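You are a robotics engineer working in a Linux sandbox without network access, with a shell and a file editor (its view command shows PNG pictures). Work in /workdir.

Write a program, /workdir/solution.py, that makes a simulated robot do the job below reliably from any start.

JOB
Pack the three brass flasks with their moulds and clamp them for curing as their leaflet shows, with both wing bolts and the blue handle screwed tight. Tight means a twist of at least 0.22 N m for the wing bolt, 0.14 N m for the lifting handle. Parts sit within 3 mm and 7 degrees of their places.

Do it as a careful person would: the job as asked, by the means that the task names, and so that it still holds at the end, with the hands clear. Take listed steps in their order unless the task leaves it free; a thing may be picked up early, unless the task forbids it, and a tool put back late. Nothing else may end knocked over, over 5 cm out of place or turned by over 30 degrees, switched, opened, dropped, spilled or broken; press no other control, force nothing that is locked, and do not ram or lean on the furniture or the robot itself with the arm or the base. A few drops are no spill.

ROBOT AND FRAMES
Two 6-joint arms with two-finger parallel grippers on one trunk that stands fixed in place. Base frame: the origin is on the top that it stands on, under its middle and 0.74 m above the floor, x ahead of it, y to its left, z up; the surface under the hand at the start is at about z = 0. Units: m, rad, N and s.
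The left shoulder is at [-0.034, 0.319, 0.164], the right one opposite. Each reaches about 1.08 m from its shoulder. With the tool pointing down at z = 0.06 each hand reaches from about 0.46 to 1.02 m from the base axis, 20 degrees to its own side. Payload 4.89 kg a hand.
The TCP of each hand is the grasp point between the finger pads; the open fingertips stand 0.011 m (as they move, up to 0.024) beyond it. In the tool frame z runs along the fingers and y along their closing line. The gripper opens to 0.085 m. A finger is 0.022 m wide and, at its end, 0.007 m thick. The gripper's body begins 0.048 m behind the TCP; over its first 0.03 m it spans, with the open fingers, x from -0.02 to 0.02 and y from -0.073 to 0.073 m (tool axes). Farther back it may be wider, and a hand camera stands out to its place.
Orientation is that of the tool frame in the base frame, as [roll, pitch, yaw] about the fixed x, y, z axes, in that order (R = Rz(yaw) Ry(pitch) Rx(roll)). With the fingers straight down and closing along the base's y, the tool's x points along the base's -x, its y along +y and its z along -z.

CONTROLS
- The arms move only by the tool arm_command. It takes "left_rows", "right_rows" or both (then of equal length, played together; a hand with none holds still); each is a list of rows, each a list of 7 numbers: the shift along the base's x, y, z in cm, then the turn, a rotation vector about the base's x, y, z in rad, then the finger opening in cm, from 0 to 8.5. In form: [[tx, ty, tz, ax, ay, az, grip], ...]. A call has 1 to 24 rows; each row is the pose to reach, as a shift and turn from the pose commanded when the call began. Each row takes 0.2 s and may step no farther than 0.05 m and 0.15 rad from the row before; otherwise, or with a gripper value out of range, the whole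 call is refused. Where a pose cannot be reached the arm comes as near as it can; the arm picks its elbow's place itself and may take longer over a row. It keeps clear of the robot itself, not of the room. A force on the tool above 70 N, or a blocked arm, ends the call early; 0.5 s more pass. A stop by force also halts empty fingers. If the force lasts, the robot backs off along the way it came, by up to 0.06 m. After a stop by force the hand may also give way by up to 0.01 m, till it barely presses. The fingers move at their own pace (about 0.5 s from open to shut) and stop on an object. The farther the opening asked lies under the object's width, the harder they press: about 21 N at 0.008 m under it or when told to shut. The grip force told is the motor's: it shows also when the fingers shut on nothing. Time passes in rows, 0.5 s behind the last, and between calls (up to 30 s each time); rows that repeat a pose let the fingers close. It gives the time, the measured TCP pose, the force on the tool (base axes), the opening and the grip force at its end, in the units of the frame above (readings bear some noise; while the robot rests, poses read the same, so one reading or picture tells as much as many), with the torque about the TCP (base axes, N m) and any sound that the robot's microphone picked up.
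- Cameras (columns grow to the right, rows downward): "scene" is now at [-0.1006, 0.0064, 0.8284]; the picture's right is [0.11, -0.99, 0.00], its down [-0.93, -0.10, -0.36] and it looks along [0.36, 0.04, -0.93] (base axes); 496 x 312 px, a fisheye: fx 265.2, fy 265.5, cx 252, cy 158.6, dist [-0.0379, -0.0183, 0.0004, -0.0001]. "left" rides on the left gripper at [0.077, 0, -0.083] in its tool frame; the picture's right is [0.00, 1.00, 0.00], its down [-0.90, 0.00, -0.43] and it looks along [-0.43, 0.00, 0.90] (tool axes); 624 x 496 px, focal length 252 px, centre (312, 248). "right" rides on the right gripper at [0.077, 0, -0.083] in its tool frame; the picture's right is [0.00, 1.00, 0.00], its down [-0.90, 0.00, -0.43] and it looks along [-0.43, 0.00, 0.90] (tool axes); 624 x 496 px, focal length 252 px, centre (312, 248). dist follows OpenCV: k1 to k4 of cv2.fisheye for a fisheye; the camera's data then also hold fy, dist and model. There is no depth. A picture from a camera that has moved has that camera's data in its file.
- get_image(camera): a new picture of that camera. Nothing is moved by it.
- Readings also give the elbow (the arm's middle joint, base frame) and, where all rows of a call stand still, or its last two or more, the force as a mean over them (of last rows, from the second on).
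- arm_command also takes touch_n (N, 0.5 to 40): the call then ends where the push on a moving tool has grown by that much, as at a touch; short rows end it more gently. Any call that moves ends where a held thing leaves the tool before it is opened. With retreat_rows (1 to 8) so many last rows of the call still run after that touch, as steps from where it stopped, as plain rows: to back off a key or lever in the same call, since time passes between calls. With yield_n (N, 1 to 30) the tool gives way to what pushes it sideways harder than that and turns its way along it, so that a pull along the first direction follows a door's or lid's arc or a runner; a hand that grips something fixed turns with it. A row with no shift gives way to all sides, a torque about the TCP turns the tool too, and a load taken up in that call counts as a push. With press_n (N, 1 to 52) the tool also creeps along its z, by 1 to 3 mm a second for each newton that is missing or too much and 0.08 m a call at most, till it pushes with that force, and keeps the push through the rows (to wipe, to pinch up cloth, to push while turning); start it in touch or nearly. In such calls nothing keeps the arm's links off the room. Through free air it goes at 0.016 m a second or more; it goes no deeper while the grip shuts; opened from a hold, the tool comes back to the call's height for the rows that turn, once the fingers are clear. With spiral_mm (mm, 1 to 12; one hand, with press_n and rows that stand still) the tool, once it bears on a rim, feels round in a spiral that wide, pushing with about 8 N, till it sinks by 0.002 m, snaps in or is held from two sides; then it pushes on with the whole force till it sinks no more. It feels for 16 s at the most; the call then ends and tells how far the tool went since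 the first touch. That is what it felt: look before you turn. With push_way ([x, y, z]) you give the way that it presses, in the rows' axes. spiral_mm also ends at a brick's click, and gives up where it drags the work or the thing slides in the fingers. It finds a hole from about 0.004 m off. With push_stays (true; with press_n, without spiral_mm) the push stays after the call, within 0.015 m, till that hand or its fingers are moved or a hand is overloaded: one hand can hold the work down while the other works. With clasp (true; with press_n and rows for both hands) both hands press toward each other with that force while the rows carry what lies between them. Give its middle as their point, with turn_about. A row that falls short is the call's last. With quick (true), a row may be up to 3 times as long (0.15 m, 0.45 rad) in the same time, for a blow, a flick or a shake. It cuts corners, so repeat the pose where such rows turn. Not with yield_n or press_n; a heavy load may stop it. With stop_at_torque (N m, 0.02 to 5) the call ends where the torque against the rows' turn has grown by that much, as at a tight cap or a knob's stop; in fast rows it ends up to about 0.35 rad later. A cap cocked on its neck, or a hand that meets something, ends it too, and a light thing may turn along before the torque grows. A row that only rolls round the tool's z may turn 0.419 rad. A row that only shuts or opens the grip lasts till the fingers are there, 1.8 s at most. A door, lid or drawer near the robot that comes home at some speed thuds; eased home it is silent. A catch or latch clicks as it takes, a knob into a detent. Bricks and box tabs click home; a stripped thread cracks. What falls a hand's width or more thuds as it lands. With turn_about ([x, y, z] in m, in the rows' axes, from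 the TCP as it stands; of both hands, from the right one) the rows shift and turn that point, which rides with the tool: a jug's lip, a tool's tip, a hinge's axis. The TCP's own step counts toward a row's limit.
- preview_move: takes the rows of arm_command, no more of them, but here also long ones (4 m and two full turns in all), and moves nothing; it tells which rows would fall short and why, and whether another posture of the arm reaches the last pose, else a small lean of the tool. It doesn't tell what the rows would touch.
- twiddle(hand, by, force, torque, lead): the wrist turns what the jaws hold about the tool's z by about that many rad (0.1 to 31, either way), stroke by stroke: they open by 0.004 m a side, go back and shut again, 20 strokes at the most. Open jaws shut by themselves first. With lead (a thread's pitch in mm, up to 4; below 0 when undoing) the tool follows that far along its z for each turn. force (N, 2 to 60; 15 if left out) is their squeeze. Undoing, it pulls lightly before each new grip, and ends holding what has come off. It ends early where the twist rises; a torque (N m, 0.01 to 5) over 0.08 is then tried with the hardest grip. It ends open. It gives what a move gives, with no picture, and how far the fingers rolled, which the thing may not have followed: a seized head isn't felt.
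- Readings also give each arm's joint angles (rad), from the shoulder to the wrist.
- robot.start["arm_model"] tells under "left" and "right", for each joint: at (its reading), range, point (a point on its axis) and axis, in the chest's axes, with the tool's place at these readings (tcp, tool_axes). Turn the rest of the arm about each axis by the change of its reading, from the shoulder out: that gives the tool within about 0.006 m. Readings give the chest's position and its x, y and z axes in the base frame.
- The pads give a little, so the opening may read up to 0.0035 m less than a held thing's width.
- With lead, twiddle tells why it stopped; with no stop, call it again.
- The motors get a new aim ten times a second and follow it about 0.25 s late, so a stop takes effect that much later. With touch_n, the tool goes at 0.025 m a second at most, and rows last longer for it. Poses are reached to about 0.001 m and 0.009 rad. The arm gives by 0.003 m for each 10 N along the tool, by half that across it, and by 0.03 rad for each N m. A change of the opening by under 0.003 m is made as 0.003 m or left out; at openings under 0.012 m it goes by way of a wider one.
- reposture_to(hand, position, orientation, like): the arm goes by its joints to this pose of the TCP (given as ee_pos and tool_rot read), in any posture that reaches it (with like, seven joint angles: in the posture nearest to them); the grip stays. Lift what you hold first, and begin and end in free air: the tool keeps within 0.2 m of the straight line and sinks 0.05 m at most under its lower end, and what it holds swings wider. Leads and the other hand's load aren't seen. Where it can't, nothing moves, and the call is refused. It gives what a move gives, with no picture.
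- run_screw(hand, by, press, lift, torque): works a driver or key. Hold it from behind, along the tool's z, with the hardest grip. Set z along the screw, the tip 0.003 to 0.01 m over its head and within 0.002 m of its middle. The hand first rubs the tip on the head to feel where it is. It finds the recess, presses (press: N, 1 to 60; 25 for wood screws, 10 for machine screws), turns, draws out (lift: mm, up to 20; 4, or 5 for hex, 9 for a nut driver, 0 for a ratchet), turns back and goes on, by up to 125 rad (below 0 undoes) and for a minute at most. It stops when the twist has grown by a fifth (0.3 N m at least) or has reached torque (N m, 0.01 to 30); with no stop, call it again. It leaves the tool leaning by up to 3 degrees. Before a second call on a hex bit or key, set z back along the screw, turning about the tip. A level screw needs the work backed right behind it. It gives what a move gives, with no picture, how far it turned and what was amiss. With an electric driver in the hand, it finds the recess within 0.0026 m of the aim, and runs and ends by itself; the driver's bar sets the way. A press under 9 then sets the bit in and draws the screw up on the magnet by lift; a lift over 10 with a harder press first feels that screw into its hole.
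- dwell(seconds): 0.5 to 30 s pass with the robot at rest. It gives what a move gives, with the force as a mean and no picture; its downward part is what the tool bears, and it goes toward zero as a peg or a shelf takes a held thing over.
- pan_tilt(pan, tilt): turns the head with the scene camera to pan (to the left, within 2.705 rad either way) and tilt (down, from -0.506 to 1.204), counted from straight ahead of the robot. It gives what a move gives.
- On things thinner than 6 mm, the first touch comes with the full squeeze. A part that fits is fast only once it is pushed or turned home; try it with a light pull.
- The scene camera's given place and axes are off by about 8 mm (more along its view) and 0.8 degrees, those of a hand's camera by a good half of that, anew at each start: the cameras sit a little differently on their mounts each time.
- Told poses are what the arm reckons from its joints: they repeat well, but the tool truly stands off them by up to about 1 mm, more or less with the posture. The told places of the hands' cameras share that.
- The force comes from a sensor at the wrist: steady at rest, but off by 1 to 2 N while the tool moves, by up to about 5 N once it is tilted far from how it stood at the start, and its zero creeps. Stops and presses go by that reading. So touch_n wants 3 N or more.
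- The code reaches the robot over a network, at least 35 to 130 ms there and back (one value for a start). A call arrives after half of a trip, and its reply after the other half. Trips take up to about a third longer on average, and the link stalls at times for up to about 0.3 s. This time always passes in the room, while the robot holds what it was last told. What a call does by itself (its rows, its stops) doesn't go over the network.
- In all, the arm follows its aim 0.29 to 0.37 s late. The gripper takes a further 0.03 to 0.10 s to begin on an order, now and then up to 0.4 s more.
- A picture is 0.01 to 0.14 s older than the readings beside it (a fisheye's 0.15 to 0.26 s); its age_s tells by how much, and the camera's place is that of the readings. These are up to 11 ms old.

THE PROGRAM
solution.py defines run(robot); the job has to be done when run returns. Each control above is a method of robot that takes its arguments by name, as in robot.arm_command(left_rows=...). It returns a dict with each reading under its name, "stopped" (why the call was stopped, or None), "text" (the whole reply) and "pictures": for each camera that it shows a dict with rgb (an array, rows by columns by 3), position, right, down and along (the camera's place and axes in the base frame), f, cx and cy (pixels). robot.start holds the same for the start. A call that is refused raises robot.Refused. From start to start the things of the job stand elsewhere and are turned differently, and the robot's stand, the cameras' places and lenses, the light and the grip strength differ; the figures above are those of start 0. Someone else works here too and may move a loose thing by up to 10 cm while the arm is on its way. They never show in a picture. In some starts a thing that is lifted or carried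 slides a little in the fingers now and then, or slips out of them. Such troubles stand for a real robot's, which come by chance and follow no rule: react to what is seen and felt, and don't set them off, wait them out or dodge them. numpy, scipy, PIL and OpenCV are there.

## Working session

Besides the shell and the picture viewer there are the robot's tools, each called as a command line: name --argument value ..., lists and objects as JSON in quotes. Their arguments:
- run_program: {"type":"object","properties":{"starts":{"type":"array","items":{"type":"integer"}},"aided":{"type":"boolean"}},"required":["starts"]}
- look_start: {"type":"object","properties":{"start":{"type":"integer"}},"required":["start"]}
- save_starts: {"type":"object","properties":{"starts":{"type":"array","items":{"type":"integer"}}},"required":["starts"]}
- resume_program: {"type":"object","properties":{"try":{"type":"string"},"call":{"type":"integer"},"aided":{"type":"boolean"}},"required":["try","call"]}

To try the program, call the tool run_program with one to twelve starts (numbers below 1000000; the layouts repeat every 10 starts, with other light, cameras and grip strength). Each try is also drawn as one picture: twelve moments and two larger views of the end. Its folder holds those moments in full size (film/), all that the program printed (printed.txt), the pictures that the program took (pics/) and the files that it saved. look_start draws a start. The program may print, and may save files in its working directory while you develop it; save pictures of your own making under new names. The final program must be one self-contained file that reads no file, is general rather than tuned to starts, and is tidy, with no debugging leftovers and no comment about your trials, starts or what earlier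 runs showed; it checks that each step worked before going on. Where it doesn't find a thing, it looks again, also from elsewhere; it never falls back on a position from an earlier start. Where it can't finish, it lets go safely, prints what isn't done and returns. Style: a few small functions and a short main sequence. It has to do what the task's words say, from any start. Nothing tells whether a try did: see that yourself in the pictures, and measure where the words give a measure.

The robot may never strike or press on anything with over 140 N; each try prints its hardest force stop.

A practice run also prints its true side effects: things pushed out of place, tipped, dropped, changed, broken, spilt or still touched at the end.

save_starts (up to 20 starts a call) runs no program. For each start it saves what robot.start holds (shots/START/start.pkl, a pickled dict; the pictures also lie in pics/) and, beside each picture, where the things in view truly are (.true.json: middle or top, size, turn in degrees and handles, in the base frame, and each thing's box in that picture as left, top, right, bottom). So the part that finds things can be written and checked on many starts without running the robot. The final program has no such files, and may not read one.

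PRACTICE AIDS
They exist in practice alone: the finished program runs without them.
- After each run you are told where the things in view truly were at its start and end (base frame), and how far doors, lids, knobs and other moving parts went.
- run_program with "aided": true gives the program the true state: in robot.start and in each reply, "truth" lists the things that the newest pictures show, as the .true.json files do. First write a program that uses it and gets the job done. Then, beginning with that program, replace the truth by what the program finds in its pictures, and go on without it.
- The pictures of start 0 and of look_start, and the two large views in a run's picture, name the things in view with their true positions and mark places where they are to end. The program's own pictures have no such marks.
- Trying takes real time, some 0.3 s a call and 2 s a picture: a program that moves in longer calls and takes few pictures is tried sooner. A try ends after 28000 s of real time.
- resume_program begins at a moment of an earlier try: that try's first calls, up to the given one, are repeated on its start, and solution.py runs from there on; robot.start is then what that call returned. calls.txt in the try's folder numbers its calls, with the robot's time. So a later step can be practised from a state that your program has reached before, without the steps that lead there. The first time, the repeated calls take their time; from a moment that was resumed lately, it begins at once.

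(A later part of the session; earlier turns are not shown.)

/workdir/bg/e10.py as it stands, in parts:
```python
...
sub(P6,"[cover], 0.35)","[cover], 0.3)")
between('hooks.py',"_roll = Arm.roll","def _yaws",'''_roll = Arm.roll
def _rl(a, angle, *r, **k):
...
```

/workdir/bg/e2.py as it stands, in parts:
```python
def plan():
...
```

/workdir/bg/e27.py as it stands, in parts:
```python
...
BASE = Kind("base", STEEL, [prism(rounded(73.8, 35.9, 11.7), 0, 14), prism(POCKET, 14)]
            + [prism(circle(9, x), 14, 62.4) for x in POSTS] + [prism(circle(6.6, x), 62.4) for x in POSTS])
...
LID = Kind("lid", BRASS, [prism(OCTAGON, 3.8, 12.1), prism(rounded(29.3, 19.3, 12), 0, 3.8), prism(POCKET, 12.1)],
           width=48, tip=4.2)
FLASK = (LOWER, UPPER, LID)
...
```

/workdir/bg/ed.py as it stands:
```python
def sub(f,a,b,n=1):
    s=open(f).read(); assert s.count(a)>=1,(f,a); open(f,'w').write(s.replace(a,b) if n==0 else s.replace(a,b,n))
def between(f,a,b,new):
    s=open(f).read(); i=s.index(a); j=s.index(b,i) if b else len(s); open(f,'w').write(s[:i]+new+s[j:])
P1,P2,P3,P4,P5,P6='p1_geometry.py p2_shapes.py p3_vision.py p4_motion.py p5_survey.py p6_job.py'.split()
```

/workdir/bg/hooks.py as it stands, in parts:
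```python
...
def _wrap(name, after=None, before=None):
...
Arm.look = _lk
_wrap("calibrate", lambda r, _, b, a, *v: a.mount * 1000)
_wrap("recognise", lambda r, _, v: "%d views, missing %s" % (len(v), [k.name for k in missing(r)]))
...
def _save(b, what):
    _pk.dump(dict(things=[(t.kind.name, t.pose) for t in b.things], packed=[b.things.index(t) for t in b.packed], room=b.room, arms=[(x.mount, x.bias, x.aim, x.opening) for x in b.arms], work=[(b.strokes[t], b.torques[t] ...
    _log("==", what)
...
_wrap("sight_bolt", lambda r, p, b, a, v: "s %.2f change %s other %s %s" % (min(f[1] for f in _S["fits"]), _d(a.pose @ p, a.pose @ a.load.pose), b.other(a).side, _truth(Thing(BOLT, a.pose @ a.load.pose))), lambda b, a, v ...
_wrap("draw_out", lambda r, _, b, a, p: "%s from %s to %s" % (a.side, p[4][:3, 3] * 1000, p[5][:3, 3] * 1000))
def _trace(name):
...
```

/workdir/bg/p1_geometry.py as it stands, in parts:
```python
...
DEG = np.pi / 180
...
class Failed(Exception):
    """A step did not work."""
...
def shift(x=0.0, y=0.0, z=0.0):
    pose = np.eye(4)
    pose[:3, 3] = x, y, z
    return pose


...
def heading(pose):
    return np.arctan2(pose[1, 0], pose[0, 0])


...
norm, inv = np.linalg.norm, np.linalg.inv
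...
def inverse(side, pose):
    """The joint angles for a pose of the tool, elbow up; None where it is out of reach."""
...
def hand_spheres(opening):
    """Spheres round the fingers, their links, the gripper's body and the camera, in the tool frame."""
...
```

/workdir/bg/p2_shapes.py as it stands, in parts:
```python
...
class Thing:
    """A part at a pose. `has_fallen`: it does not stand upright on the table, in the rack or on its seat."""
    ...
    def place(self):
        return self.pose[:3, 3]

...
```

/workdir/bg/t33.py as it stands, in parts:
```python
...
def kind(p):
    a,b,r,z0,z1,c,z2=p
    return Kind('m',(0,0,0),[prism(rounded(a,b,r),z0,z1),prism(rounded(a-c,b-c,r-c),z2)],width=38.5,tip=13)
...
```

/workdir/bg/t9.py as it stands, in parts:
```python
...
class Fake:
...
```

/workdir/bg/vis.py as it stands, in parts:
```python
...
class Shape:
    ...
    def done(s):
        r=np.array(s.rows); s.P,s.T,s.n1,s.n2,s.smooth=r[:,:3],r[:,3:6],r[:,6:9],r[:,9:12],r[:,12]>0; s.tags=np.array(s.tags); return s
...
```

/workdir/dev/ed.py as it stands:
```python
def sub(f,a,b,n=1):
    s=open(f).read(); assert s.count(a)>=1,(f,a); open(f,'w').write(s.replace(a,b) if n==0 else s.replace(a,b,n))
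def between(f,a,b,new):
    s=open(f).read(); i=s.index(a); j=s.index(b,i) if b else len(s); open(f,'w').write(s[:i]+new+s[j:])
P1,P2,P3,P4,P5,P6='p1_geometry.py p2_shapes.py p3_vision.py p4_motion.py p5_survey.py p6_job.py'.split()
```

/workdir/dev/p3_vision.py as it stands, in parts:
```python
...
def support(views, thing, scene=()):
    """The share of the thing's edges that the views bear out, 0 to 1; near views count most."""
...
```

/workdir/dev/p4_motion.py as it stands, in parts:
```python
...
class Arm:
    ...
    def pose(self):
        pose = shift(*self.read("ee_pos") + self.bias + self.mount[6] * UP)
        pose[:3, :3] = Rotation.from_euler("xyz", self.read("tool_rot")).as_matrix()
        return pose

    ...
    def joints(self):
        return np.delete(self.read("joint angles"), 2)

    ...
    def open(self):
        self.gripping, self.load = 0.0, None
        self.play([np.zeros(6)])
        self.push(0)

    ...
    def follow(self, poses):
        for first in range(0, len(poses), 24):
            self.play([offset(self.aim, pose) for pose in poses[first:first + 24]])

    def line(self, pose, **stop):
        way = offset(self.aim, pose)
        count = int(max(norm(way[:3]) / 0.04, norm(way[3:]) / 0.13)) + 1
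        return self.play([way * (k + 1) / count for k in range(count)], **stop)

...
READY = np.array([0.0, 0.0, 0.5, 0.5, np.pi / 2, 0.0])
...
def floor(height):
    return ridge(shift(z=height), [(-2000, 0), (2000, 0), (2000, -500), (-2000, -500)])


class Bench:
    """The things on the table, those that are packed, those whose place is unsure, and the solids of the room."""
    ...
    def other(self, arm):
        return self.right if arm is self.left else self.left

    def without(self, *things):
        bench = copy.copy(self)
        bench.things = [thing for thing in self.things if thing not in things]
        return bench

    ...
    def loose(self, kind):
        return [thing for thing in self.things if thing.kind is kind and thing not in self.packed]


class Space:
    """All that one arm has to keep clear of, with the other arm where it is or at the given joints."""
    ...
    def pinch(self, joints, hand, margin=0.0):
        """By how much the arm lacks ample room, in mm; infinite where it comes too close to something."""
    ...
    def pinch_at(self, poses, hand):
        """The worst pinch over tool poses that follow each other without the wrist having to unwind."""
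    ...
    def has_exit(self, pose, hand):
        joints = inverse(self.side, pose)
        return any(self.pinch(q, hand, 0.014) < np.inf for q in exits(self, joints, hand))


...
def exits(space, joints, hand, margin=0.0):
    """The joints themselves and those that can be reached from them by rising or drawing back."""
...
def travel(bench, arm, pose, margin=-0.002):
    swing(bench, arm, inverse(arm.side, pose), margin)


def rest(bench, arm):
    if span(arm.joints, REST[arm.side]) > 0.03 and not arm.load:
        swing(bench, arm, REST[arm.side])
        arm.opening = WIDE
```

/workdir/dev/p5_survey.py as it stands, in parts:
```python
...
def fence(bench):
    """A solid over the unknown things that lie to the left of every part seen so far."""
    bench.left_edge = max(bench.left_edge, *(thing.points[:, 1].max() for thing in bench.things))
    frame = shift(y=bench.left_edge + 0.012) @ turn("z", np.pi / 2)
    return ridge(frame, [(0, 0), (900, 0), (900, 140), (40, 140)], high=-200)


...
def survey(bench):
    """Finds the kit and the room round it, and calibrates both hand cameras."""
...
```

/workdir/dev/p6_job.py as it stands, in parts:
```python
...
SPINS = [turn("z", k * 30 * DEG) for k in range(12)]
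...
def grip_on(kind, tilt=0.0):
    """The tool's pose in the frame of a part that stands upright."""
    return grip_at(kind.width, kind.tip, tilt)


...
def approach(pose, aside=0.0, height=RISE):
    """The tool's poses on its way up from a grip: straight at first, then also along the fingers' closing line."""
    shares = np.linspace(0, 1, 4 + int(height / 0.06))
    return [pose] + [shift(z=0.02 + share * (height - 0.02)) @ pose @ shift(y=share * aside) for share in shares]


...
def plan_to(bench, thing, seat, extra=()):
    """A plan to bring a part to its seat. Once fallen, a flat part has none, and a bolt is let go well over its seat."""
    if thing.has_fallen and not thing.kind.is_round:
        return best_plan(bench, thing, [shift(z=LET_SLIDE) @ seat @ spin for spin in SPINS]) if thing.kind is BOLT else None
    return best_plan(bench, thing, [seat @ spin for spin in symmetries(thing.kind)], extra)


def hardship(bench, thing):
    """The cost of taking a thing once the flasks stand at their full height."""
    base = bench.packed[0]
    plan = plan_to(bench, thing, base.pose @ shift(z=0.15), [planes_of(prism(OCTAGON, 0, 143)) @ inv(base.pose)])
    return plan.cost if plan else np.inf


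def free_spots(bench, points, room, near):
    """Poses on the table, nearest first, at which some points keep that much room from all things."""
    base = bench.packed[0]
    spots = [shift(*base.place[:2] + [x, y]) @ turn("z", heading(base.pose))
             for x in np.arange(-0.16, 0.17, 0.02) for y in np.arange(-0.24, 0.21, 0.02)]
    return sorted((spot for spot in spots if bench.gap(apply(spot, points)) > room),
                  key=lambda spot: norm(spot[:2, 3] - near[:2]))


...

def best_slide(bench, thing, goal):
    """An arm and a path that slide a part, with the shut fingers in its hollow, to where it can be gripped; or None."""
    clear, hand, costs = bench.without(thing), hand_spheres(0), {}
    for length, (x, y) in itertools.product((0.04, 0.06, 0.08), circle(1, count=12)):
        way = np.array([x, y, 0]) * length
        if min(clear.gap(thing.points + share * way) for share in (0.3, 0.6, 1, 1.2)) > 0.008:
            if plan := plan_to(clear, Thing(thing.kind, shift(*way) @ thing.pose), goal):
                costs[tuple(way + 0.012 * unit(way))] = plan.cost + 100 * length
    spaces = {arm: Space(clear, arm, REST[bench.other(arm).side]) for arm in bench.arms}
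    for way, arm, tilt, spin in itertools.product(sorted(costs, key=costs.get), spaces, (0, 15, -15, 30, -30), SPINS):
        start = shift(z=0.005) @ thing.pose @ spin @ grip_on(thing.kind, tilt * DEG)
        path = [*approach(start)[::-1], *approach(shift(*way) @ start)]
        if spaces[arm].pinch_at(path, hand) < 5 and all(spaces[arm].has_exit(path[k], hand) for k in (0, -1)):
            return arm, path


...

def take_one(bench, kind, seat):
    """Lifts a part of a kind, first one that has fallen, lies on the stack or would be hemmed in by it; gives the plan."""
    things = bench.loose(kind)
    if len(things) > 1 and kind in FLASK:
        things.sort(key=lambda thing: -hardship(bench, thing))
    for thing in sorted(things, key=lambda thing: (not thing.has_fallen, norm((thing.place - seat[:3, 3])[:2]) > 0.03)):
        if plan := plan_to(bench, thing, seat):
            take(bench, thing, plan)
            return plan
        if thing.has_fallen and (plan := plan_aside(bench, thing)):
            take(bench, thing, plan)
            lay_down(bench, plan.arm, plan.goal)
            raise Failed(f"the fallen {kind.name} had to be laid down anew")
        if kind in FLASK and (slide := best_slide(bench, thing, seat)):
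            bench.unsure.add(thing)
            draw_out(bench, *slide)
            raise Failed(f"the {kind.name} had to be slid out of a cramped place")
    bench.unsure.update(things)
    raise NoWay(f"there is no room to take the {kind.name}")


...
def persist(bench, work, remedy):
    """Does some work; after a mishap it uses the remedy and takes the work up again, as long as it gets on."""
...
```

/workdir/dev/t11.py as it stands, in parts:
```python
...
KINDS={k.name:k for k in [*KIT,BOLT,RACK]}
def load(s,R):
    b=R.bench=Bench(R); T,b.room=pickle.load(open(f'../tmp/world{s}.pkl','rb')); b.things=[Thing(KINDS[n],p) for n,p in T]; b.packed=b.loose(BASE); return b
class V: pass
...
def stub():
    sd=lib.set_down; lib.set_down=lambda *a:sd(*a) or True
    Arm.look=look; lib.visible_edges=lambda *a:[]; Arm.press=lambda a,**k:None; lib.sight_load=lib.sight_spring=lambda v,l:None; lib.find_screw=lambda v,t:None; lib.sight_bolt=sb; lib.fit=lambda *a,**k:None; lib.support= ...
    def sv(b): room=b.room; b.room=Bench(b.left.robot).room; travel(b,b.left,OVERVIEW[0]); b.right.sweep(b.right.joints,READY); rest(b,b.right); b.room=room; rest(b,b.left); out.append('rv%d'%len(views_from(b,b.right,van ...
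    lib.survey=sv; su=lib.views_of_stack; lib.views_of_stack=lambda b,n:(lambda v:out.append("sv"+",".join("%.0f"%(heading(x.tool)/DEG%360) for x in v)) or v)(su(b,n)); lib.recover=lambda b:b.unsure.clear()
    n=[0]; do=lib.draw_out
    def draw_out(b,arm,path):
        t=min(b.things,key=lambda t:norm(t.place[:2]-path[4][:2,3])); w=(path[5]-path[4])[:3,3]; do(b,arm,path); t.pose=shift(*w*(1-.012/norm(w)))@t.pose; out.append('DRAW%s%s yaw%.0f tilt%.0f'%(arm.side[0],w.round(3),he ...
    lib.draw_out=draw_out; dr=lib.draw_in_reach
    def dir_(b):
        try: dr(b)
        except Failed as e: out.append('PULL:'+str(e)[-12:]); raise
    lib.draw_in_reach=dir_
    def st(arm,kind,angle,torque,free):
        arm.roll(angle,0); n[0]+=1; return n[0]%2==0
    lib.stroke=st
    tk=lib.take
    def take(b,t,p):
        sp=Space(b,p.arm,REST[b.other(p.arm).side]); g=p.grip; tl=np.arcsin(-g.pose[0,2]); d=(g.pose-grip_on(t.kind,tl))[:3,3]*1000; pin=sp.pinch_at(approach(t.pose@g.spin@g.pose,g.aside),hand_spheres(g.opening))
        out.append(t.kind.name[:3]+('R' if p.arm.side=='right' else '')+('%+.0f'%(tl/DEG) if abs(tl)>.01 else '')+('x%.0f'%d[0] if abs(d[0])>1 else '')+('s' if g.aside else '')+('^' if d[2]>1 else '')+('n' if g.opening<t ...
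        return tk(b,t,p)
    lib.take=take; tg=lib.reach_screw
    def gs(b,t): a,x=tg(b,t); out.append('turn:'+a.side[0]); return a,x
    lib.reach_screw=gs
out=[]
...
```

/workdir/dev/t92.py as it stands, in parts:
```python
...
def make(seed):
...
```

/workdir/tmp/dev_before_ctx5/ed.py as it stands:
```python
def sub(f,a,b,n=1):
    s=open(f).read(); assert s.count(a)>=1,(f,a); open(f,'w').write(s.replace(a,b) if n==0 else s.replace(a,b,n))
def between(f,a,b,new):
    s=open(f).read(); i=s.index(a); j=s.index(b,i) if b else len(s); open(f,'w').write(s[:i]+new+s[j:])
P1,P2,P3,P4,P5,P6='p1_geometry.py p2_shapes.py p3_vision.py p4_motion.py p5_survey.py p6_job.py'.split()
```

```bash
cd /workdir/dev; cat > e48.py <<'EOF'
from ed import *
sub(P6,'(0.04, 0.06, 0.08), circle','(0.04, 0.06, 0.08, 0.11), circle')
sub(P6,'(0, 15, -15, 30, -30), SPINS)','(0, 15, -15, 30, -30, 45, -45), SPINS)')
EOF
python3 e48.py; cat > t102.py <<'EOF'
from t92 import *
stub()
s=int(sys.argv[1]); R=Fake(s%10); b=R.bench=Bench(R); b.things,b.room,dy=make(s); b.packed=b.loose(BASE); b.room[-1]=fence(b); lib.survey(b)
rt=lib.route
def route(bench,arm,goal,m):
    try: return rt(bench,arm,goal,m)
    except NoWay:
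        if arm.load and goal is not None:
            print('NOWAY',arm.side,arm.joints.round(2),goal.round(2)); near,far=Space(bench,arm),Space(bench,arm,extra=[floor(.028)]); h=arm.hand
            print(' goal pinch',near.pinch(goal,h,m))
            ends=[list(exits(near,j,h,-.003)) for j in (arm.joints,goal)]
            for e in ends: print(' ',[(np.round(q,2).tolist(),far.pinch(np.array(q),h,.004)) for q in e])
            for f in np.linspace(0,1,6): why(far,np.array(ends[0][-1])*(1-f)+f*np.array(ends[1][-1]),h)
            sys.exit()
        raise
lib.route=route
persist(b,pack_and_clamp,lib.recover)
EOF
export OMP_NUM_THREADS=1 OPENBLAS_NUM_THREADS=1; (timeout 500 python3 t102.py 10 > ../tmp/f10.txt 2>&1 &  timeout 560 python3 t92.py 39 45 | cut -c1-400; wait); cat ../tmp/f10.txt
```

```text
39 -0.1 FAIL Looking again: there is no room to take the lid. t 225 cpu 242 rv6 low yel upp-32x-12^(8) lidR low blu upp lid low pin upp
Looking again: the right arm finds no free way.
Looking again: the right arm finds no free way.
Looking again: there is no room to take the lid.
Looking again: there is no room to take the lid.
Looking again: there is no room to take the lid.
Looking again: there is no room to take the lid.
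Looking again: there is no room to take the lid.
Looking again: there is no room to take the lid.
Looking again: there is no room to take the lid.
Looking again: there is no room to take the lid.
Traceback (most recent call last):
  File "/workdir/dev/t102.py", line 17, in <module>
    persist(b,pack_and_clamp,lib.recover)
    ~~~~~~~^^^^^^^^^^^^^^^^^^^^^^^^^^^^^^
  File "p6_job", line 671, in persist
lib.Failed: too many mishaps in one step
```

```bash
cd /workdir/dev; sed -i 's/if arm.load and goal is not None:/if arm.side=="right" and b.packed[1:] and goal is not None:/' t102.py; cat > t103.py <<'EOF'
from t92 import *
stub()
s=int(sys.argv[1]); R=Fake(s%10); b=R.bench=Bench(R); b.things,b.room,dy=make(s); b.packed=b.loose(BASE); b.room[-1]=fence(b); lib.survey(b)
T,P,b.room,seat=pickle.load(open(f'../tmp/fail{s}.pkl','rb')); b.things=[Thing(KINDS[n],p) for n,p in T]; b.packed=[b.things[i] for i in P]
h=hand_spheres(0)
for t in b.loose(LID):
    print(t.place); sp=Space(b.without(t),b.right,READY)
    for tilt in (0,15,30,45):
        for k,spin in enumerate(SPINS):
            st=shift(z=.005)@t.pose@spin@grip_on(LID,tilt*DEG)
            if sp.pinch_at(approach(st),h)<12:
                print(tilt,k*30,inverse('right',st).round(2),'exit',sp.has_exit(approach(st)[-1],h),[(round(L*x,2),round(L*y,2),'%.0f'%sp.pinch_at(approach(shift(L*x,L*y)@st),h),sp.pinch_at(approach(shift(L*x,L*y)@st),h)<99 and sp.has_exit(approach(shift(L*x,L*y)@st)[-1],h)) for L,x,y in ([(.09,1,0),(.09,.87,.5),(.12,.87,.5)] if t.place[0]<.3 else [(.05,-.5,.87),(.05,-.87,.5),(.05,-1,0)])])
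                why(sp,inverse('right',approach(st)[-1]),h)
EOF
export OMP_NUM_THREADS=1 OPENBLAS_NUM_THREADS=1; (timeout 500 python3 t102.py 10 > ../tmp/f10.txt 2>&1 &  python3 t103.py 39; python3 t103.py 45; wait); cat ../tmp/f10.txt
```

```text
[ 0.1748 -0.5515 -0.    ]
30 60 [-1.06 -0.23  2.68  2.11  1.98  2.3 ] exit True [(0.09, 0.0, 'inf', False), (0.08, 0.04, '5', True), (0.1, 0.06, '5', True)]
solid 1 sphere 142 of 108 [ 0.3024 -0.5775  0.2946  0.042 ] 1.51 | spheres 4.39 [ 0.0257 -0.2436  0.5533  0.06  ] [-0.135   0.      0.4788  0.038 ] | self 3.51
45 90 [-0.71 -0.06  2.7   2.2   2.25  2.21] exit True [(0.09, 0.0, '21', True), (0.08, 0.04, 'inf', False), (0.1, 0.06, 'inf', False)]
solid 47 sphere 111 of 108 [ 0.1579 -0.3064  0.164   0.062 ] 1.87 | spheres 4.72 [ 0.0689 -0.2297  0.5724  0.06  ] [-0.135   0.      0.4788  0.038 ] | self 3.40
[ 0.3671 -0.5537  0.    ]
15 210 [-0.8  -0.07  2.73  2.92  1.59  0.09] exit True [(-0.03, 0.04, 'inf', False), (-0.04, 0.03, 'inf', False), (-0.05, 0.0, 'inf', False)]
solid 47 sphere 111 of 108 [ 0.168  -0.3159  0.164   0.062 ] 1.77 | spheres 4.72 [ 0.0783 -0.2229  0.5689  0.06  ] [-0.135   0.      0.4788  0.038 ] | self 5.40
15 240 [-0.93 -0.12  2.75  2.85  1.43 -0.54] exit True [(-0.03, 0.04, 'inf', False), (-0.04, 0.03, 'inf', False), (-0.05, 0.0, 'inf', False)]
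solid 47 sphere 111 of 108 [ 0.1803 -0.3304  0.164   0.062 ] 1.70 | spheres 4.61 [ 0.0533 -0.2381  0.5617  0.06  ] [-0.135   0.      0.4788  0.038 ] | self 5.09
15 270 [-1.01 -0.15  2.71  2.67  1.33 -1.15] exit True [(-0.03, 0.04, 'inf', False), (-0.04, 0.03, 'inf', False), (-0.05, 0.0, 'inf', False)]
solid 1 sphere 142 of 108 [ 0.312  -0.5713  0.3226  0.042 ] 1.65 | spheres 4.73 [ 0.0295 -0.2637  0.5621  0.06  ] [-0.135   0.      0.4788  0.038 ] | self 5.13
[ 0.1757 -0.5584 -0.    ]
30 60 [-1.05 -0.22  2.68  2.15  2.    2.24] exit True [(0.09, 0.0, 'inf', False), (0.08, 0.04, '5', True), (0.1, 0.06, 'inf', False)]
solid 1 sphere 142 of 108 [ 0.3043 -0.5762  0.2948  0.042 ] 1.54 | spheres 4.42 [ 0.0254 -0.246   0.5543  0.06  ] [-0.135   0.      0.4788  0.038 ] | self 3.58
45 90 [-0.71 -0.06  2.72  2.28  2.27  2.13] exit True [(0.09, 0.0, '19', True), (0.08, 0.04, 'inf', False), (0.1, 0.06, 'inf', False)]
solid 47 sphere 111 of 108 [ 0.1577 -0.3062  0.164   0.062 ] 1.88 | spheres 4.64 [ 0.0655 -0.227   0.5712  0.06  ] [-0.135   0.      0.4788  0.038 ] | self 3.38
NOWAY right [ 1.2  -0.    0.4   0.4   1.57  1.2 ] [-0.82  0.13  2.73  3.51  1.87  0.37]
 goal pinch 5.407410238756349
  [([1.2, -0.0, 0.4, 0.4, 1.57, 1.2], 0.0), ([1.2, -0.0, 0.42, 0.42, 1.57, 1.2], 0.0), ([1.2, -0.0, 0.43, 0.43, 1.57, 1.2], 0.0), ([1.2, -0.0, 0.46, 0.46, 1.57, 1.2], 0.0), ([1.2, 0.0, 0.5, 0.5, 1.57, 1.2], np.float64(0.9511646583618624))]
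  [([-0.82, 0.13, 2.73, 3.51, 1.87, 0.37], np.float64(11.407410238756354)), ([-0.82, -0.08, 2.69, 3.26, 1.87, 0.37], inf), ([-0.82, -0.24, 2.64, 3.04, 1.87, 0.37], np.float64(11.407410238756354)), ([-0.96, -0.13, 2.77, 3.32, 1.78, 0.26], np.float64(21.578132110037686))]
solid 4 sphere 108 of 108 [ 0.0227 -0.4055  0.164   0.062 ] 2.19 | spheres 1.84 [-0.0416 -0.0981  0.788   0.022 ] [-0.1    0.     0.84   0.085] | self 5.14
solid 4 sphere 108 of 108 [ 0.0322 -0.3912  0.164   0.062 ] 2.19 | spheres 4.46 [-0.0441 -0.312   0.164   0.062 ] [-0.015   0.      0.1918  0.038 ] | self 6.69
solid 4 sphere 108 of 108 [ 0.0469 -0.3822  0.164   0.062 ] 2.19 | spheres 3.88 [ 0.0107 -0.2783  0.164   0.062 ] [0.     0.     0.1559 0.038 ] | self 7.08
solid 4 sphere 108 of 108 [ 0.0639 -0.3802  0.164   0.062 ] 2.19 | spheres 3.91 [ 0.0746 -0.2707  0.164   0.062 ] [0.015 0.    0.12  0.038] | self 6.66
solid 50 sphere 111 of 108 [ 0.1359 -0.2906  0.164   0.062 ] 2.05 | spheres 4.44 [ 0.1359 -0.2906  0.164   0.062 ] [0.055 0.    0.105 0.032] | self 5.84
solid 50 sphere 111 of 108 [ 0.1831 -0.3343  0.164   0.062 ] 1.42 | spheres 5.34 [ 0.1831 -0.3343  0.164   0.062 ] [0.055 0.    0.105 0.032] | self 4.03
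```

```bash
cd /workdir/dev; sed -i 's/if spaces\[arm\].pinch_at(path, hand) < 5 and/if spaces[arm].pinch_at(path, hand) < 12 and/' p6_job.py; bash par.sh t11.py | cut -c1-300; timeout 300 python3 t92.py 39 | cut -c1-300
```

```text
0 ok t 458 cpu 24 rv4 low yel upp-32x-12 lid+16x-12(12) low blu upp lid+8 low pin-8 upp lid pre-48 spr spr han+8(7) turn:l sv180,120,60 win side-90 win+24 side-90 turn:l turn:l turn:l
1 ok t 422 cpu 21 rv4 low yel-8 upp lid+8 low blu upp lid+8 low pin upp lid pre+24 spr spr han(3) turn:l sv180,120,60 win side-90 win+24 side-90 turn:l turn:l turn:l
2 ok t 419 cpu 22 rv4 low+8^ yel upp lid-32 low blu upp lid+16 low pin upp lid pre spr spr han+8(7) turn:l sv180,120,60 win+8 side-90 win+32 side-90 turn:l turn:l turn:l
Looking again: the lid had to be slid out of a cramped place.
3 ok t 428 cpu 40 rv4 low yel-8 upp DRAWl[0.026 0.045 0.   ] yaw7 tilt15 lid+8 low blu upp lid low pin upp lid pre spr spr han+8(7) turn:l sv180,120,60 win side-90 win+24 side-105 turn:l turn:l turn:l
4 ok t 428 cpu 21 rv4 low yel upp+16 lid+16 low blu upp lid+8 low pin upp lid pre spr spr+8 han+8(6) turn:l sv180,120,60 win+8 side-90 win+24 side-105 turn:l turn:l turn:l
5 ok t 421 cpu 23 rv4 low yel upp lid+16 low blu upp lid low pin+32(4) upp lid pre-16 spr spr han turn:l sv180,120,60 win side-90 win+16 side-105 turn:l turn:l turn:l
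Looking again: the upper half had to be slid out of a cramped place.
6 ok t 560 cpu 58 rv6 low yel DRAWr[ 0.026 -0.045  0.   ] yaw-56 tilt30 upp+32(23) lidR low blu upp-24 lidR-24 low pin upp lid+8 pre spr+8 spr hanR(3) turn:l sv120,60,180 winR side+105 winR+24 side-60 turn:l turn:r turn:l
Looking again: the lid had to be slid out of a cramped place.
7 ok t 441 cpu 39 rv4 low-24 yel upp+8 DRAWl[0.045 0.026 0.   ] yaw40 tilt15 lid+8 low blu upp lid low pin upp lid pre-8 spr spr han+8(6) turn:l sv180,120,60 win side-90 win+24 side-105 turn:l turn:l turn:l
8 ok t 439 cpu 22 rv7 low+16 yel upp lid+24x-12s(5) low blu upp lid low pin upp lid+8 pre-32 spr spr han+8(7) turn:l sv180,120,60 win side-90 win+24 side-105 turn:l turn:l turn:l
9 ok t 430 cpu 21 rv4 low+32x12 yel upp lid-40x-12(4) low blu upp lid low pin upp lid pre spr spr han+8(6) turn:l sv180,120,60 win side-90 win+24 side-90 turn:l turn:l turn:l
39 -0.1 ok t 498 cpu 44 rv6 low yel upp-32x-12^(8) DRAWr[0.046 0.08  0.   ] yaw-8 tilt30 lid+16(28) low blu-8 upp lidR low pin upp lid pre spr spr hanR turn:l sv180,120,60 win+16 side-105 win+40 side-75 turn:l turn:l turn:l
```

```bash
cd /workdir/dev; cat > e49.py <<'EOF'
from ed import *
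between(P6,'def draw_out(','def take_one(','''def slide_out(bench, thing, seat):
    """Sets the shut fingers into a flask part, as deep as they go, and slides it into the open, if that can be done."""
    if thing.kind in FLASK and (slide := best_slide(bench, thing, seat)):
        arm, path = slide
        bench.unsure.add(thing)
        rest(bench, bench.other(arm))
        arm.opening = 0.0
        travel(bench, arm, path[0])
        arm.line(path[4], touch_n=5)
        arm.line(shift(*(path[5] - path[4])[:3, 3]) @ arm.aim, touch_n=15)
        arm.follow(approach(arm.aim))
        raise Failed(f"the {thing.kind.name} had to be slid out of a cramped place")


''')
between(P6,'''        if kind in FLASK and (slide''','''    bench.unsure.update(things)''','''        if kind in FLASK and is_hemmed_in(bench, thing):
            slide_out(bench, thing, seat)
    for thing in things:
        slide_out(bench, thing, seat)
''')
sub(P6,'''def free_spots(''','''def is_hemmed_in(bench, thing):
    """Whether a part could not be taken even with the other flask parts out of its way."""
    others = [other for kind in FLASK for other in bench.loose(kind) if other is not thing]
    return hardship(bench.without(*others), thing) == np.inf


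def free_spots(''')
between('t11.py','''    n=[0]; do=lib.draw_out''','''dr=lib.draw_in_reach''','''    n=[0]; bs=lib.best_slide; so=lib.slide_out; last=[]
    def best_slide(*a): last[:]=[bs(*a)]; return last[0]
    def slide_out(b,t,seat):
        try: so(b,t,seat)
        except NoWay: raise
        except Failed:
            arm,path=last[0]; w=(path[5]-path[4])[:3,3]; t.pose=shift(*w*(1-.012/norm(w)))@t.pose; out.append('DRAW%s%s yaw%.0f tilt%.0f'%(arm.side[0],w.round(3),heading(path[0])/DEG,np.arccos(-path[0][2,2])/DEG)); raise
    lib.best_slide=best_slide; lib.slide_out=slide_out; ''')
sub('hooks.py','''_wrap("draw_out", lambda r, _, b, a, p: "%s from %s to %s" % (a.side, p[4][:3, 3] * 1000, p[5][:3, 3] * 1000))''','''_wrap("best_slide", lambda r, *_: r and "%s from %s to %s" % (r[0].side, r[1][4][:3, 3] * 1000, r[1][5][:3, 3] * 1000))
_wrap("draw_in_reach", lambda r, *_: "", lambda b: _save(b, "reach"))''')
sub('hooks.py','''lambda r, _, b, a, *v: a.mount * 1000)''','''lambda r, _, b, a, *v: "%s s %.2f" % (a.mount * 1000, np.median([support(r, t, b.things) for t in b.things if t.kind in FLASK])))''')
EOF
python3 e49.py; bash par.sh t11.py | cut -c1-300
```

```text
0 ok t 458 cpu 25 rv4 low yel upp-32x-12 lid+16x-12(12) low blu upp lid+8 low pin-8 upp lid pre-48 spr spr han+8(7) turn:l sv180,120,60 win side-90 win+24 side-90 turn:l turn:l turn:l
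1 ok t 422 cpu 22 rv4 low yel-8 upp lid+8 low blu upp lid+8 low pin upp lid pre+24 spr spr han(3) turn:l sv180,120,60 win side-90 win+24 side-90 turn:l turn:l turn:l
2 ok t 419 cpu 23 rv4 low+8^ yel upp lid-32 low blu upp lid+16 low pin upp lid pre spr spr han+8(7) turn:l sv180,120,60 win+8 side-90 win+32 side-90 turn:l turn:l turn:l
Looking again: the lid had to be slid out of a cramped place.
3 ok t 428 cpu 43 rv4 low yel-8 upp DRAWl[0.026 0.045 0.   ] yaw7 tilt15 lid+8 low blu upp lid low pin upp lid pre spr spr han+8(7) turn:l sv180,120,60 win side-90 win+24 side-105 turn:l turn:l turn:l
4 ok t 428 cpu 22 rv4 low yel upp+16 lid+16 low blu upp lid+8 low pin upp lid pre spr spr+8 han+8(6) turn:l sv180,120,60 win+8 side-90 win+24 side-105 turn:l turn:l turn:l
5 ok t 421 cpu 23 rv4 low yel upp lid+16 low blu upp lid low pin+32(4) upp lid pre-16 spr spr han turn:l sv180,120,60 win side-90 win+16 side-105 turn:l turn:l turn:l
Looking again: the upper half had to be slid out of a cramped place.
6 ok t 560 cpu 61 rv6 low yel DRAWr[ 0.026 -0.045  0.   ] yaw-56 tilt30 upp+32(23) lidR low blu upp-24 lidR-24 low pin upp lid+8 pre spr+8 spr hanR(3) turn:l sv120,60,180 winR side+105 winR+24 side-60 turn:l turn:r turn:l
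Looking again: the lid had to be slid out of a cramped place.
7 ok t 441 cpu 42 rv4 low-24 yel upp+8 DRAWl[0.045 0.026 0.   ] yaw40 tilt15 lid+8 low blu upp lid low pin upp lid pre-8 spr spr han+8(6) turn:l sv180,120,60 win side-90 win+24 side-105 turn:l turn:l turn:l
8 ok t 439 cpu 23 rv7 low+16 yel upp lid+24x-12s(5) low blu upp lid low pin upp lid+8 pre-32 spr spr han+8(7) turn:l sv180,120,60 win side-90 win+24 side-105 turn:l turn:l turn:l
9 ok t 430 cpu 22 rv4 low+32x12 yel upp lid-40x-12(4) low blu upp lid low pin upp lid pre spr spr han+8(6) turn:l sv180,120,60 win side-90 win+24 side-90 turn:l turn:l turn:l
```

```bash
cd /workdir/runs; grep -H "draw_out" 03*/log.txt 04*/log.txt | cut -c1-150; for r in 045_start53 045_start56 045_start57; do grep " take " $r/log.txt | awk '{printf "%s/%s/%s/%s ", $4,$(NF-10),$(NF-8),$(NF-6)} END{print ""}'; done
```

```text
031_start23/log.txt: 197  393.1 draw_out left left from [ 227.4 -436.6   32.8] to [ 272.4 -410.6   32.8]
031_start26/log.txt: 235  504.8 draw_out right right from [ 195.7 -491.9   32.1] to [ 247.7 -491.9   32.1]
031_start27/log.txt: 199  381.8 draw_out left left from [ 211.9 -464.7   33.3] to [ 257.  -438.7   33.3]
041_start43/log.txt: 191  376.7 draw_out left left from [ 226.7 -436.3   32.8] to [ 271.8 -410.3   32.8]
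041_start46/log.txt: 584 1773.3 draw_out right right from [ 194.6 -490.5   32.1] to [ 246.6 -490.5   32.1]
041_start47/log.txt: 197  390.6 draw_out left left from [ 209.9 -465.    33.3] to [ 254.9 -439.    33.3]
045_start42/log.txt: 317  642.2 draw_out left left from [ 460.9 -231.5   30.7] to [ 506.  -205.5   30.7]
045_start46/log.txt: 244  548.1 draw_out right right from [ 194.4 -490.4   32.1] to [ 246.4 -490.4   32.1]
045_start53/log.txt: 191  377.7 draw_out left left from [ 225.8 -435.8   32.8] to [ 270.8 -409.8   32.8]
045_start56/log.txt: 203  463.7 draw_out right right from [ 196.9 -492.7   32.1] to [ 248.9 -492.7   32.1]
045_start57/log.txt: 195  403.5 draw_out left left from [ 210.7 -463.6   33.3] to [ 255.8 -437.6   33.3]
lower/left/0.5/1 yellow/left/0.8/8 upper/left/0.4/1 lid/left/0.8/8 lower/left/0.2/1 blue/left/0.3/1 upper/left/0.1/1 lid/left/0.0/1 lower/left/0.0/1 pink/left/0.9/1 upper/left/0.0/1 lid/left/0.9/1 pressure/left/0.0/1 spring/left/0.0/1 spring/left/0.0/1 handle/left/7.3/8 wing/left/3.2/2 wing/left/5.2/23 
lower/left/0.5/1 yellow/left/0.3/1 upper/left/2.6/24 lid/right/12.4/1 lower/left/0.6/1 blue/left/0.9/1 upper/left/0.1/1 lid/right/14.5/24 lower/left/0.5/1 pink/left/0.3/1 upper/left/9.4/24 lid/left/1.4/16 pressure/pressure/FAILED/fingers pressure/right/16.2/8 pressure/left/0.4/1 spring/left/0.8/8 spring/left/0.1/1 handle/right/15.1/1 wing/right/15.5/3 wing/right/17.9/24 
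lower/left/2.4/24 yellow/left/0.9/1 upper/left/1.6/8 lid/left/0.3/1 lower/left/0.4/1 blue/left/0.9/1 upper/left/0.1/1 lid/left/0.2/1 lower/left/0.1/1 pink/left/0.0/1 upper/left/0.1/1 lid/left/2.5/16 pressure/left/0.9/8 spring/left/0.2/1 spring/left/0.1/1 handle/left/6.5/8 wing/left/3.3/1 wing/left/5.1/24 
```

```bash
cd /workdir/dev; cat > e50.py <<'EOF'
from ed import *
sub(P6,'def best_slide(bench, thing, goal):','def best_slide(bench, thing, goal, limit):')
sub(P6,'''            if plan := plan_to(clear, Thing(thing.kind, shift(*way) @ thing.pose), goal):
''','''            if (plan := plan_to(clear, Thing(thing.kind, shift(*way) @ thing.pose), goal)) and plan.cost < limit:
''')
sub(P6,'to where it can be gripped; or None.','to where its grip costs less than a limit.')
sub(P6,'def slide_out(bench, thing, seat):','def slide_out(bench, thing, seat, limit=np.inf):')
sub(P6,'best_slide(bench, thing, seat))','best_slide(bench, thing, seat, limit))')
sub(P6,'''is_hemmed_in(bench, thing):
            slide_out(bench, thing, seat)''','''is_hemmed_in(bench, thing):
            slide_out(bench, thing, seat, 40 / (len(things) - 0.99))''')
sub(P6,'40 / (len(things) - 0.99))','15 if len(things) > 2 else np.inf)')
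sub('t11.py','def slide_out(b,t,seat):\n        try: so(b,t,seat)','def slide_out(b,t,*a):\n        try: so(b,t,*a)')
EOF
python3 e50.py; export OMP_NUM_THREADS=1 OPENBLAS_NUM_THREADS=1; (python3 t11.py 6 3 7 | cut -c1-300; python3 t92.py 39 32 | cut -c1-300) & python3 t92.py 3 8 22 44 | cut -c1-300; wait
```

```text
Looking again: the upper half had to be slid out of a cramped place.
6 ok t 536 cpu 91 rv6 low yel upp-24 lidR low blu DRAWl[0.072 0.    0.   ] yaw-146 tilt30 upp-24 lidR-24 low pin upp lid+8 pre spr+8 spr hanR(3) turn:l sv120,60,180 winR side+105 winR+24 side-60 turn:l turn:r turn:l
Looking again: the lid had to be slid out of a cramped place.
3 ok t 428 cpu 41 rv4 low yel-8 upp DRAWl[0.026 0.045 0.   ] yaw7 tilt15 lid+8 low blu upp lid low pin upp lid pre spr spr han+8(7) turn:l sv180,120,60 win side-90 win+24 side-105 turn:l turn:l turn:l
Looking again: the lid had to be slid out of a cramped place.
7 ok t 441 cpu 41 rv4 low-24 yel upp+8 DRAWl[0.045 0.026 0.   ] yaw40 tilt15 lid+8 low blu upp lid low pin upp lid pre-8 spr spr han+8(6) turn:l sv180,120,60 win side-90 win+24 side-105 turn:l turn:l turn:l
39 -0.1 ok t 500 cpu 69 rv6 low yel upp-32x-12^(8) lidR low blu upp DRAWr[0.106 0.061 0.   ] yaw-8 tilt30 lid+32(6) low pin upp lid pre spr spr hanR turn:l sv180,120,60 win+16 side-105 win+40 side-75 turn:l turn:l turn:l
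32 -0.1 ok t 497 cpu 51 rv6 low yel DRAWl[0.072 0.    0.   ] yaw35 tilt15 upp+24 lid+40(23) low blu upp lidR+16 low pin upp lid pre-8 spr spr hanR turn:l sv180,120,60 win+8 side-105 win+32 side-75 turn:l turn:l turn:l
3 -0.2 ok t 547 cpu 81 rv3 low yel DRAWl[0.072 0.    0.   ] yaw-131 tilt45 upp-32 lidRx12 low blu upp-24 lidR-32 low pin upp lid-24 PULL:within reach pre spr spr hanR+8(9) turn:l sv120,60,360 win+48 side+90 winR+32 side+60 turn:l turn:l turn:l
8 -0.2 ok t 584 cpu 116 rv5 low yel-8 DRAWr[0.072 0.    0.   ] yaw-25 tilt30 upp-32x-12(4) lidR+8 low blu upp-24 lidR+16(19) low pin upp lid-16 PULL:within reach pre spr spr hanR+8(10) turn:l sv120,60,0 winR+8 side+75 winR+32 side+40 turn:l turn:r turn:l
22 -0.2 ok t 545 cpu 71 rv5 low yel DRAWl[0.052 0.    0.   ] yaw36 tilt30 upp+24(5) lidR low blu upp-16 lidR(19) low pin upp lid-16 PULL:within reach pre spr spr hanR+16(16) turn:l sv120,60,360 win+40 side+75 winR+40 side-60 turn:l turn:l turn:l
44 -0.2 ok t 551 cpu 78 rv5 low yel DRAWr[0.052 0.    0.   ] yaw-36 tilt15 upp-32 lidR low blu upp-16 lidR+16s(9) low pin upp lid+8 PULL:within reach pre spr spr hanR+8(7) turn:l sv120,60,360 win+40 side+90 winR+24 side+75 turn:l turn:l turn:l
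```

```bash
cd /workdir/dev; python3 - <<'EOF'
from ed import *
sub(P6,'''    for way, arm, tilt, spin in itertools.product(sorted(costs, key=costs.get), spaces, (0, 15, -15, 30, -30, 45, -45), SPINS):''','''    for way, tilt, arm, spin in itertools.product(sorted(costs, key=costs.get), (0, 15, -15, 30, -30, 45, -45), spaces, SPINS):''')
EOF
cat > force_pull.py <<'EOF'
_bir = bolts_in_reach
def bolts_in_reach(bench, way): return _bir(bench, way) and bench.packed[0].place[1] + way[1] > -0.335
EOF
export OMP_NUM_THREADS=1 OPENBLAS_NUM_THREADS=1; python3 t11.py 6 | cut -c1-300 & python3 t11.py 3 7 | cut -c1-300; wait; bash build.sh hooks.py force_pull.py
```

```text
Looking again: the lid had to be slid out of a cramped place.
3 ok t 428 cpu 41 rv4 low yel-8 upp DRAWl[0.026 0.045 0.   ] yaw7 tilt15 lid+8 low blu upp lid low pin upp lid pre spr spr han+8(7) turn:l sv180,120,60 win side-90 win+24 side-105 turn:l turn:l turn:l
Looking again: the lid had to be slid out of a cramped place.
7 ok t 441 cpu 40 rv4 low-24 yel upp+8 DRAWl[0.045 0.026 0.   ] yaw40 tilt15 lid+8 low blu upp lid low pin upp lid pre-8 spr spr han+8(6) turn:l sv180,120,60 win side-90 win+24 side-105 turn:l turn:l turn:l
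Looking again: the upper half had to be slid out of a cramped place.
6 ok t 562 cpu 91 rv6 low yel upp-24 lidR low blu DRAWr[0.072 0.    0.   ] yaw-26 tilt30 upp-24 lidR-24 low pin upp lid+8 pre spr+8 spr hanR(3) turn:l sv120,60,180 winR side+105 winR+24 side-60 turn:l turn:r turn:l
1955 ../solution.py
```

```bash
cd /workdir; tail -3 solution.py | cut -c1-200; python3 -m py_compile solution.py && echo ok; rm -rf __pycache__; ls runs | tail -3
```

```text
_trace("persist")
_bir = bolts_in_reach
def bolts_in_reach(bench, way): return _bir(bench, way) and bench.packed[0].place[1] + way[1] > -0.335
ok
045_start57
045_start58
045_start59
```

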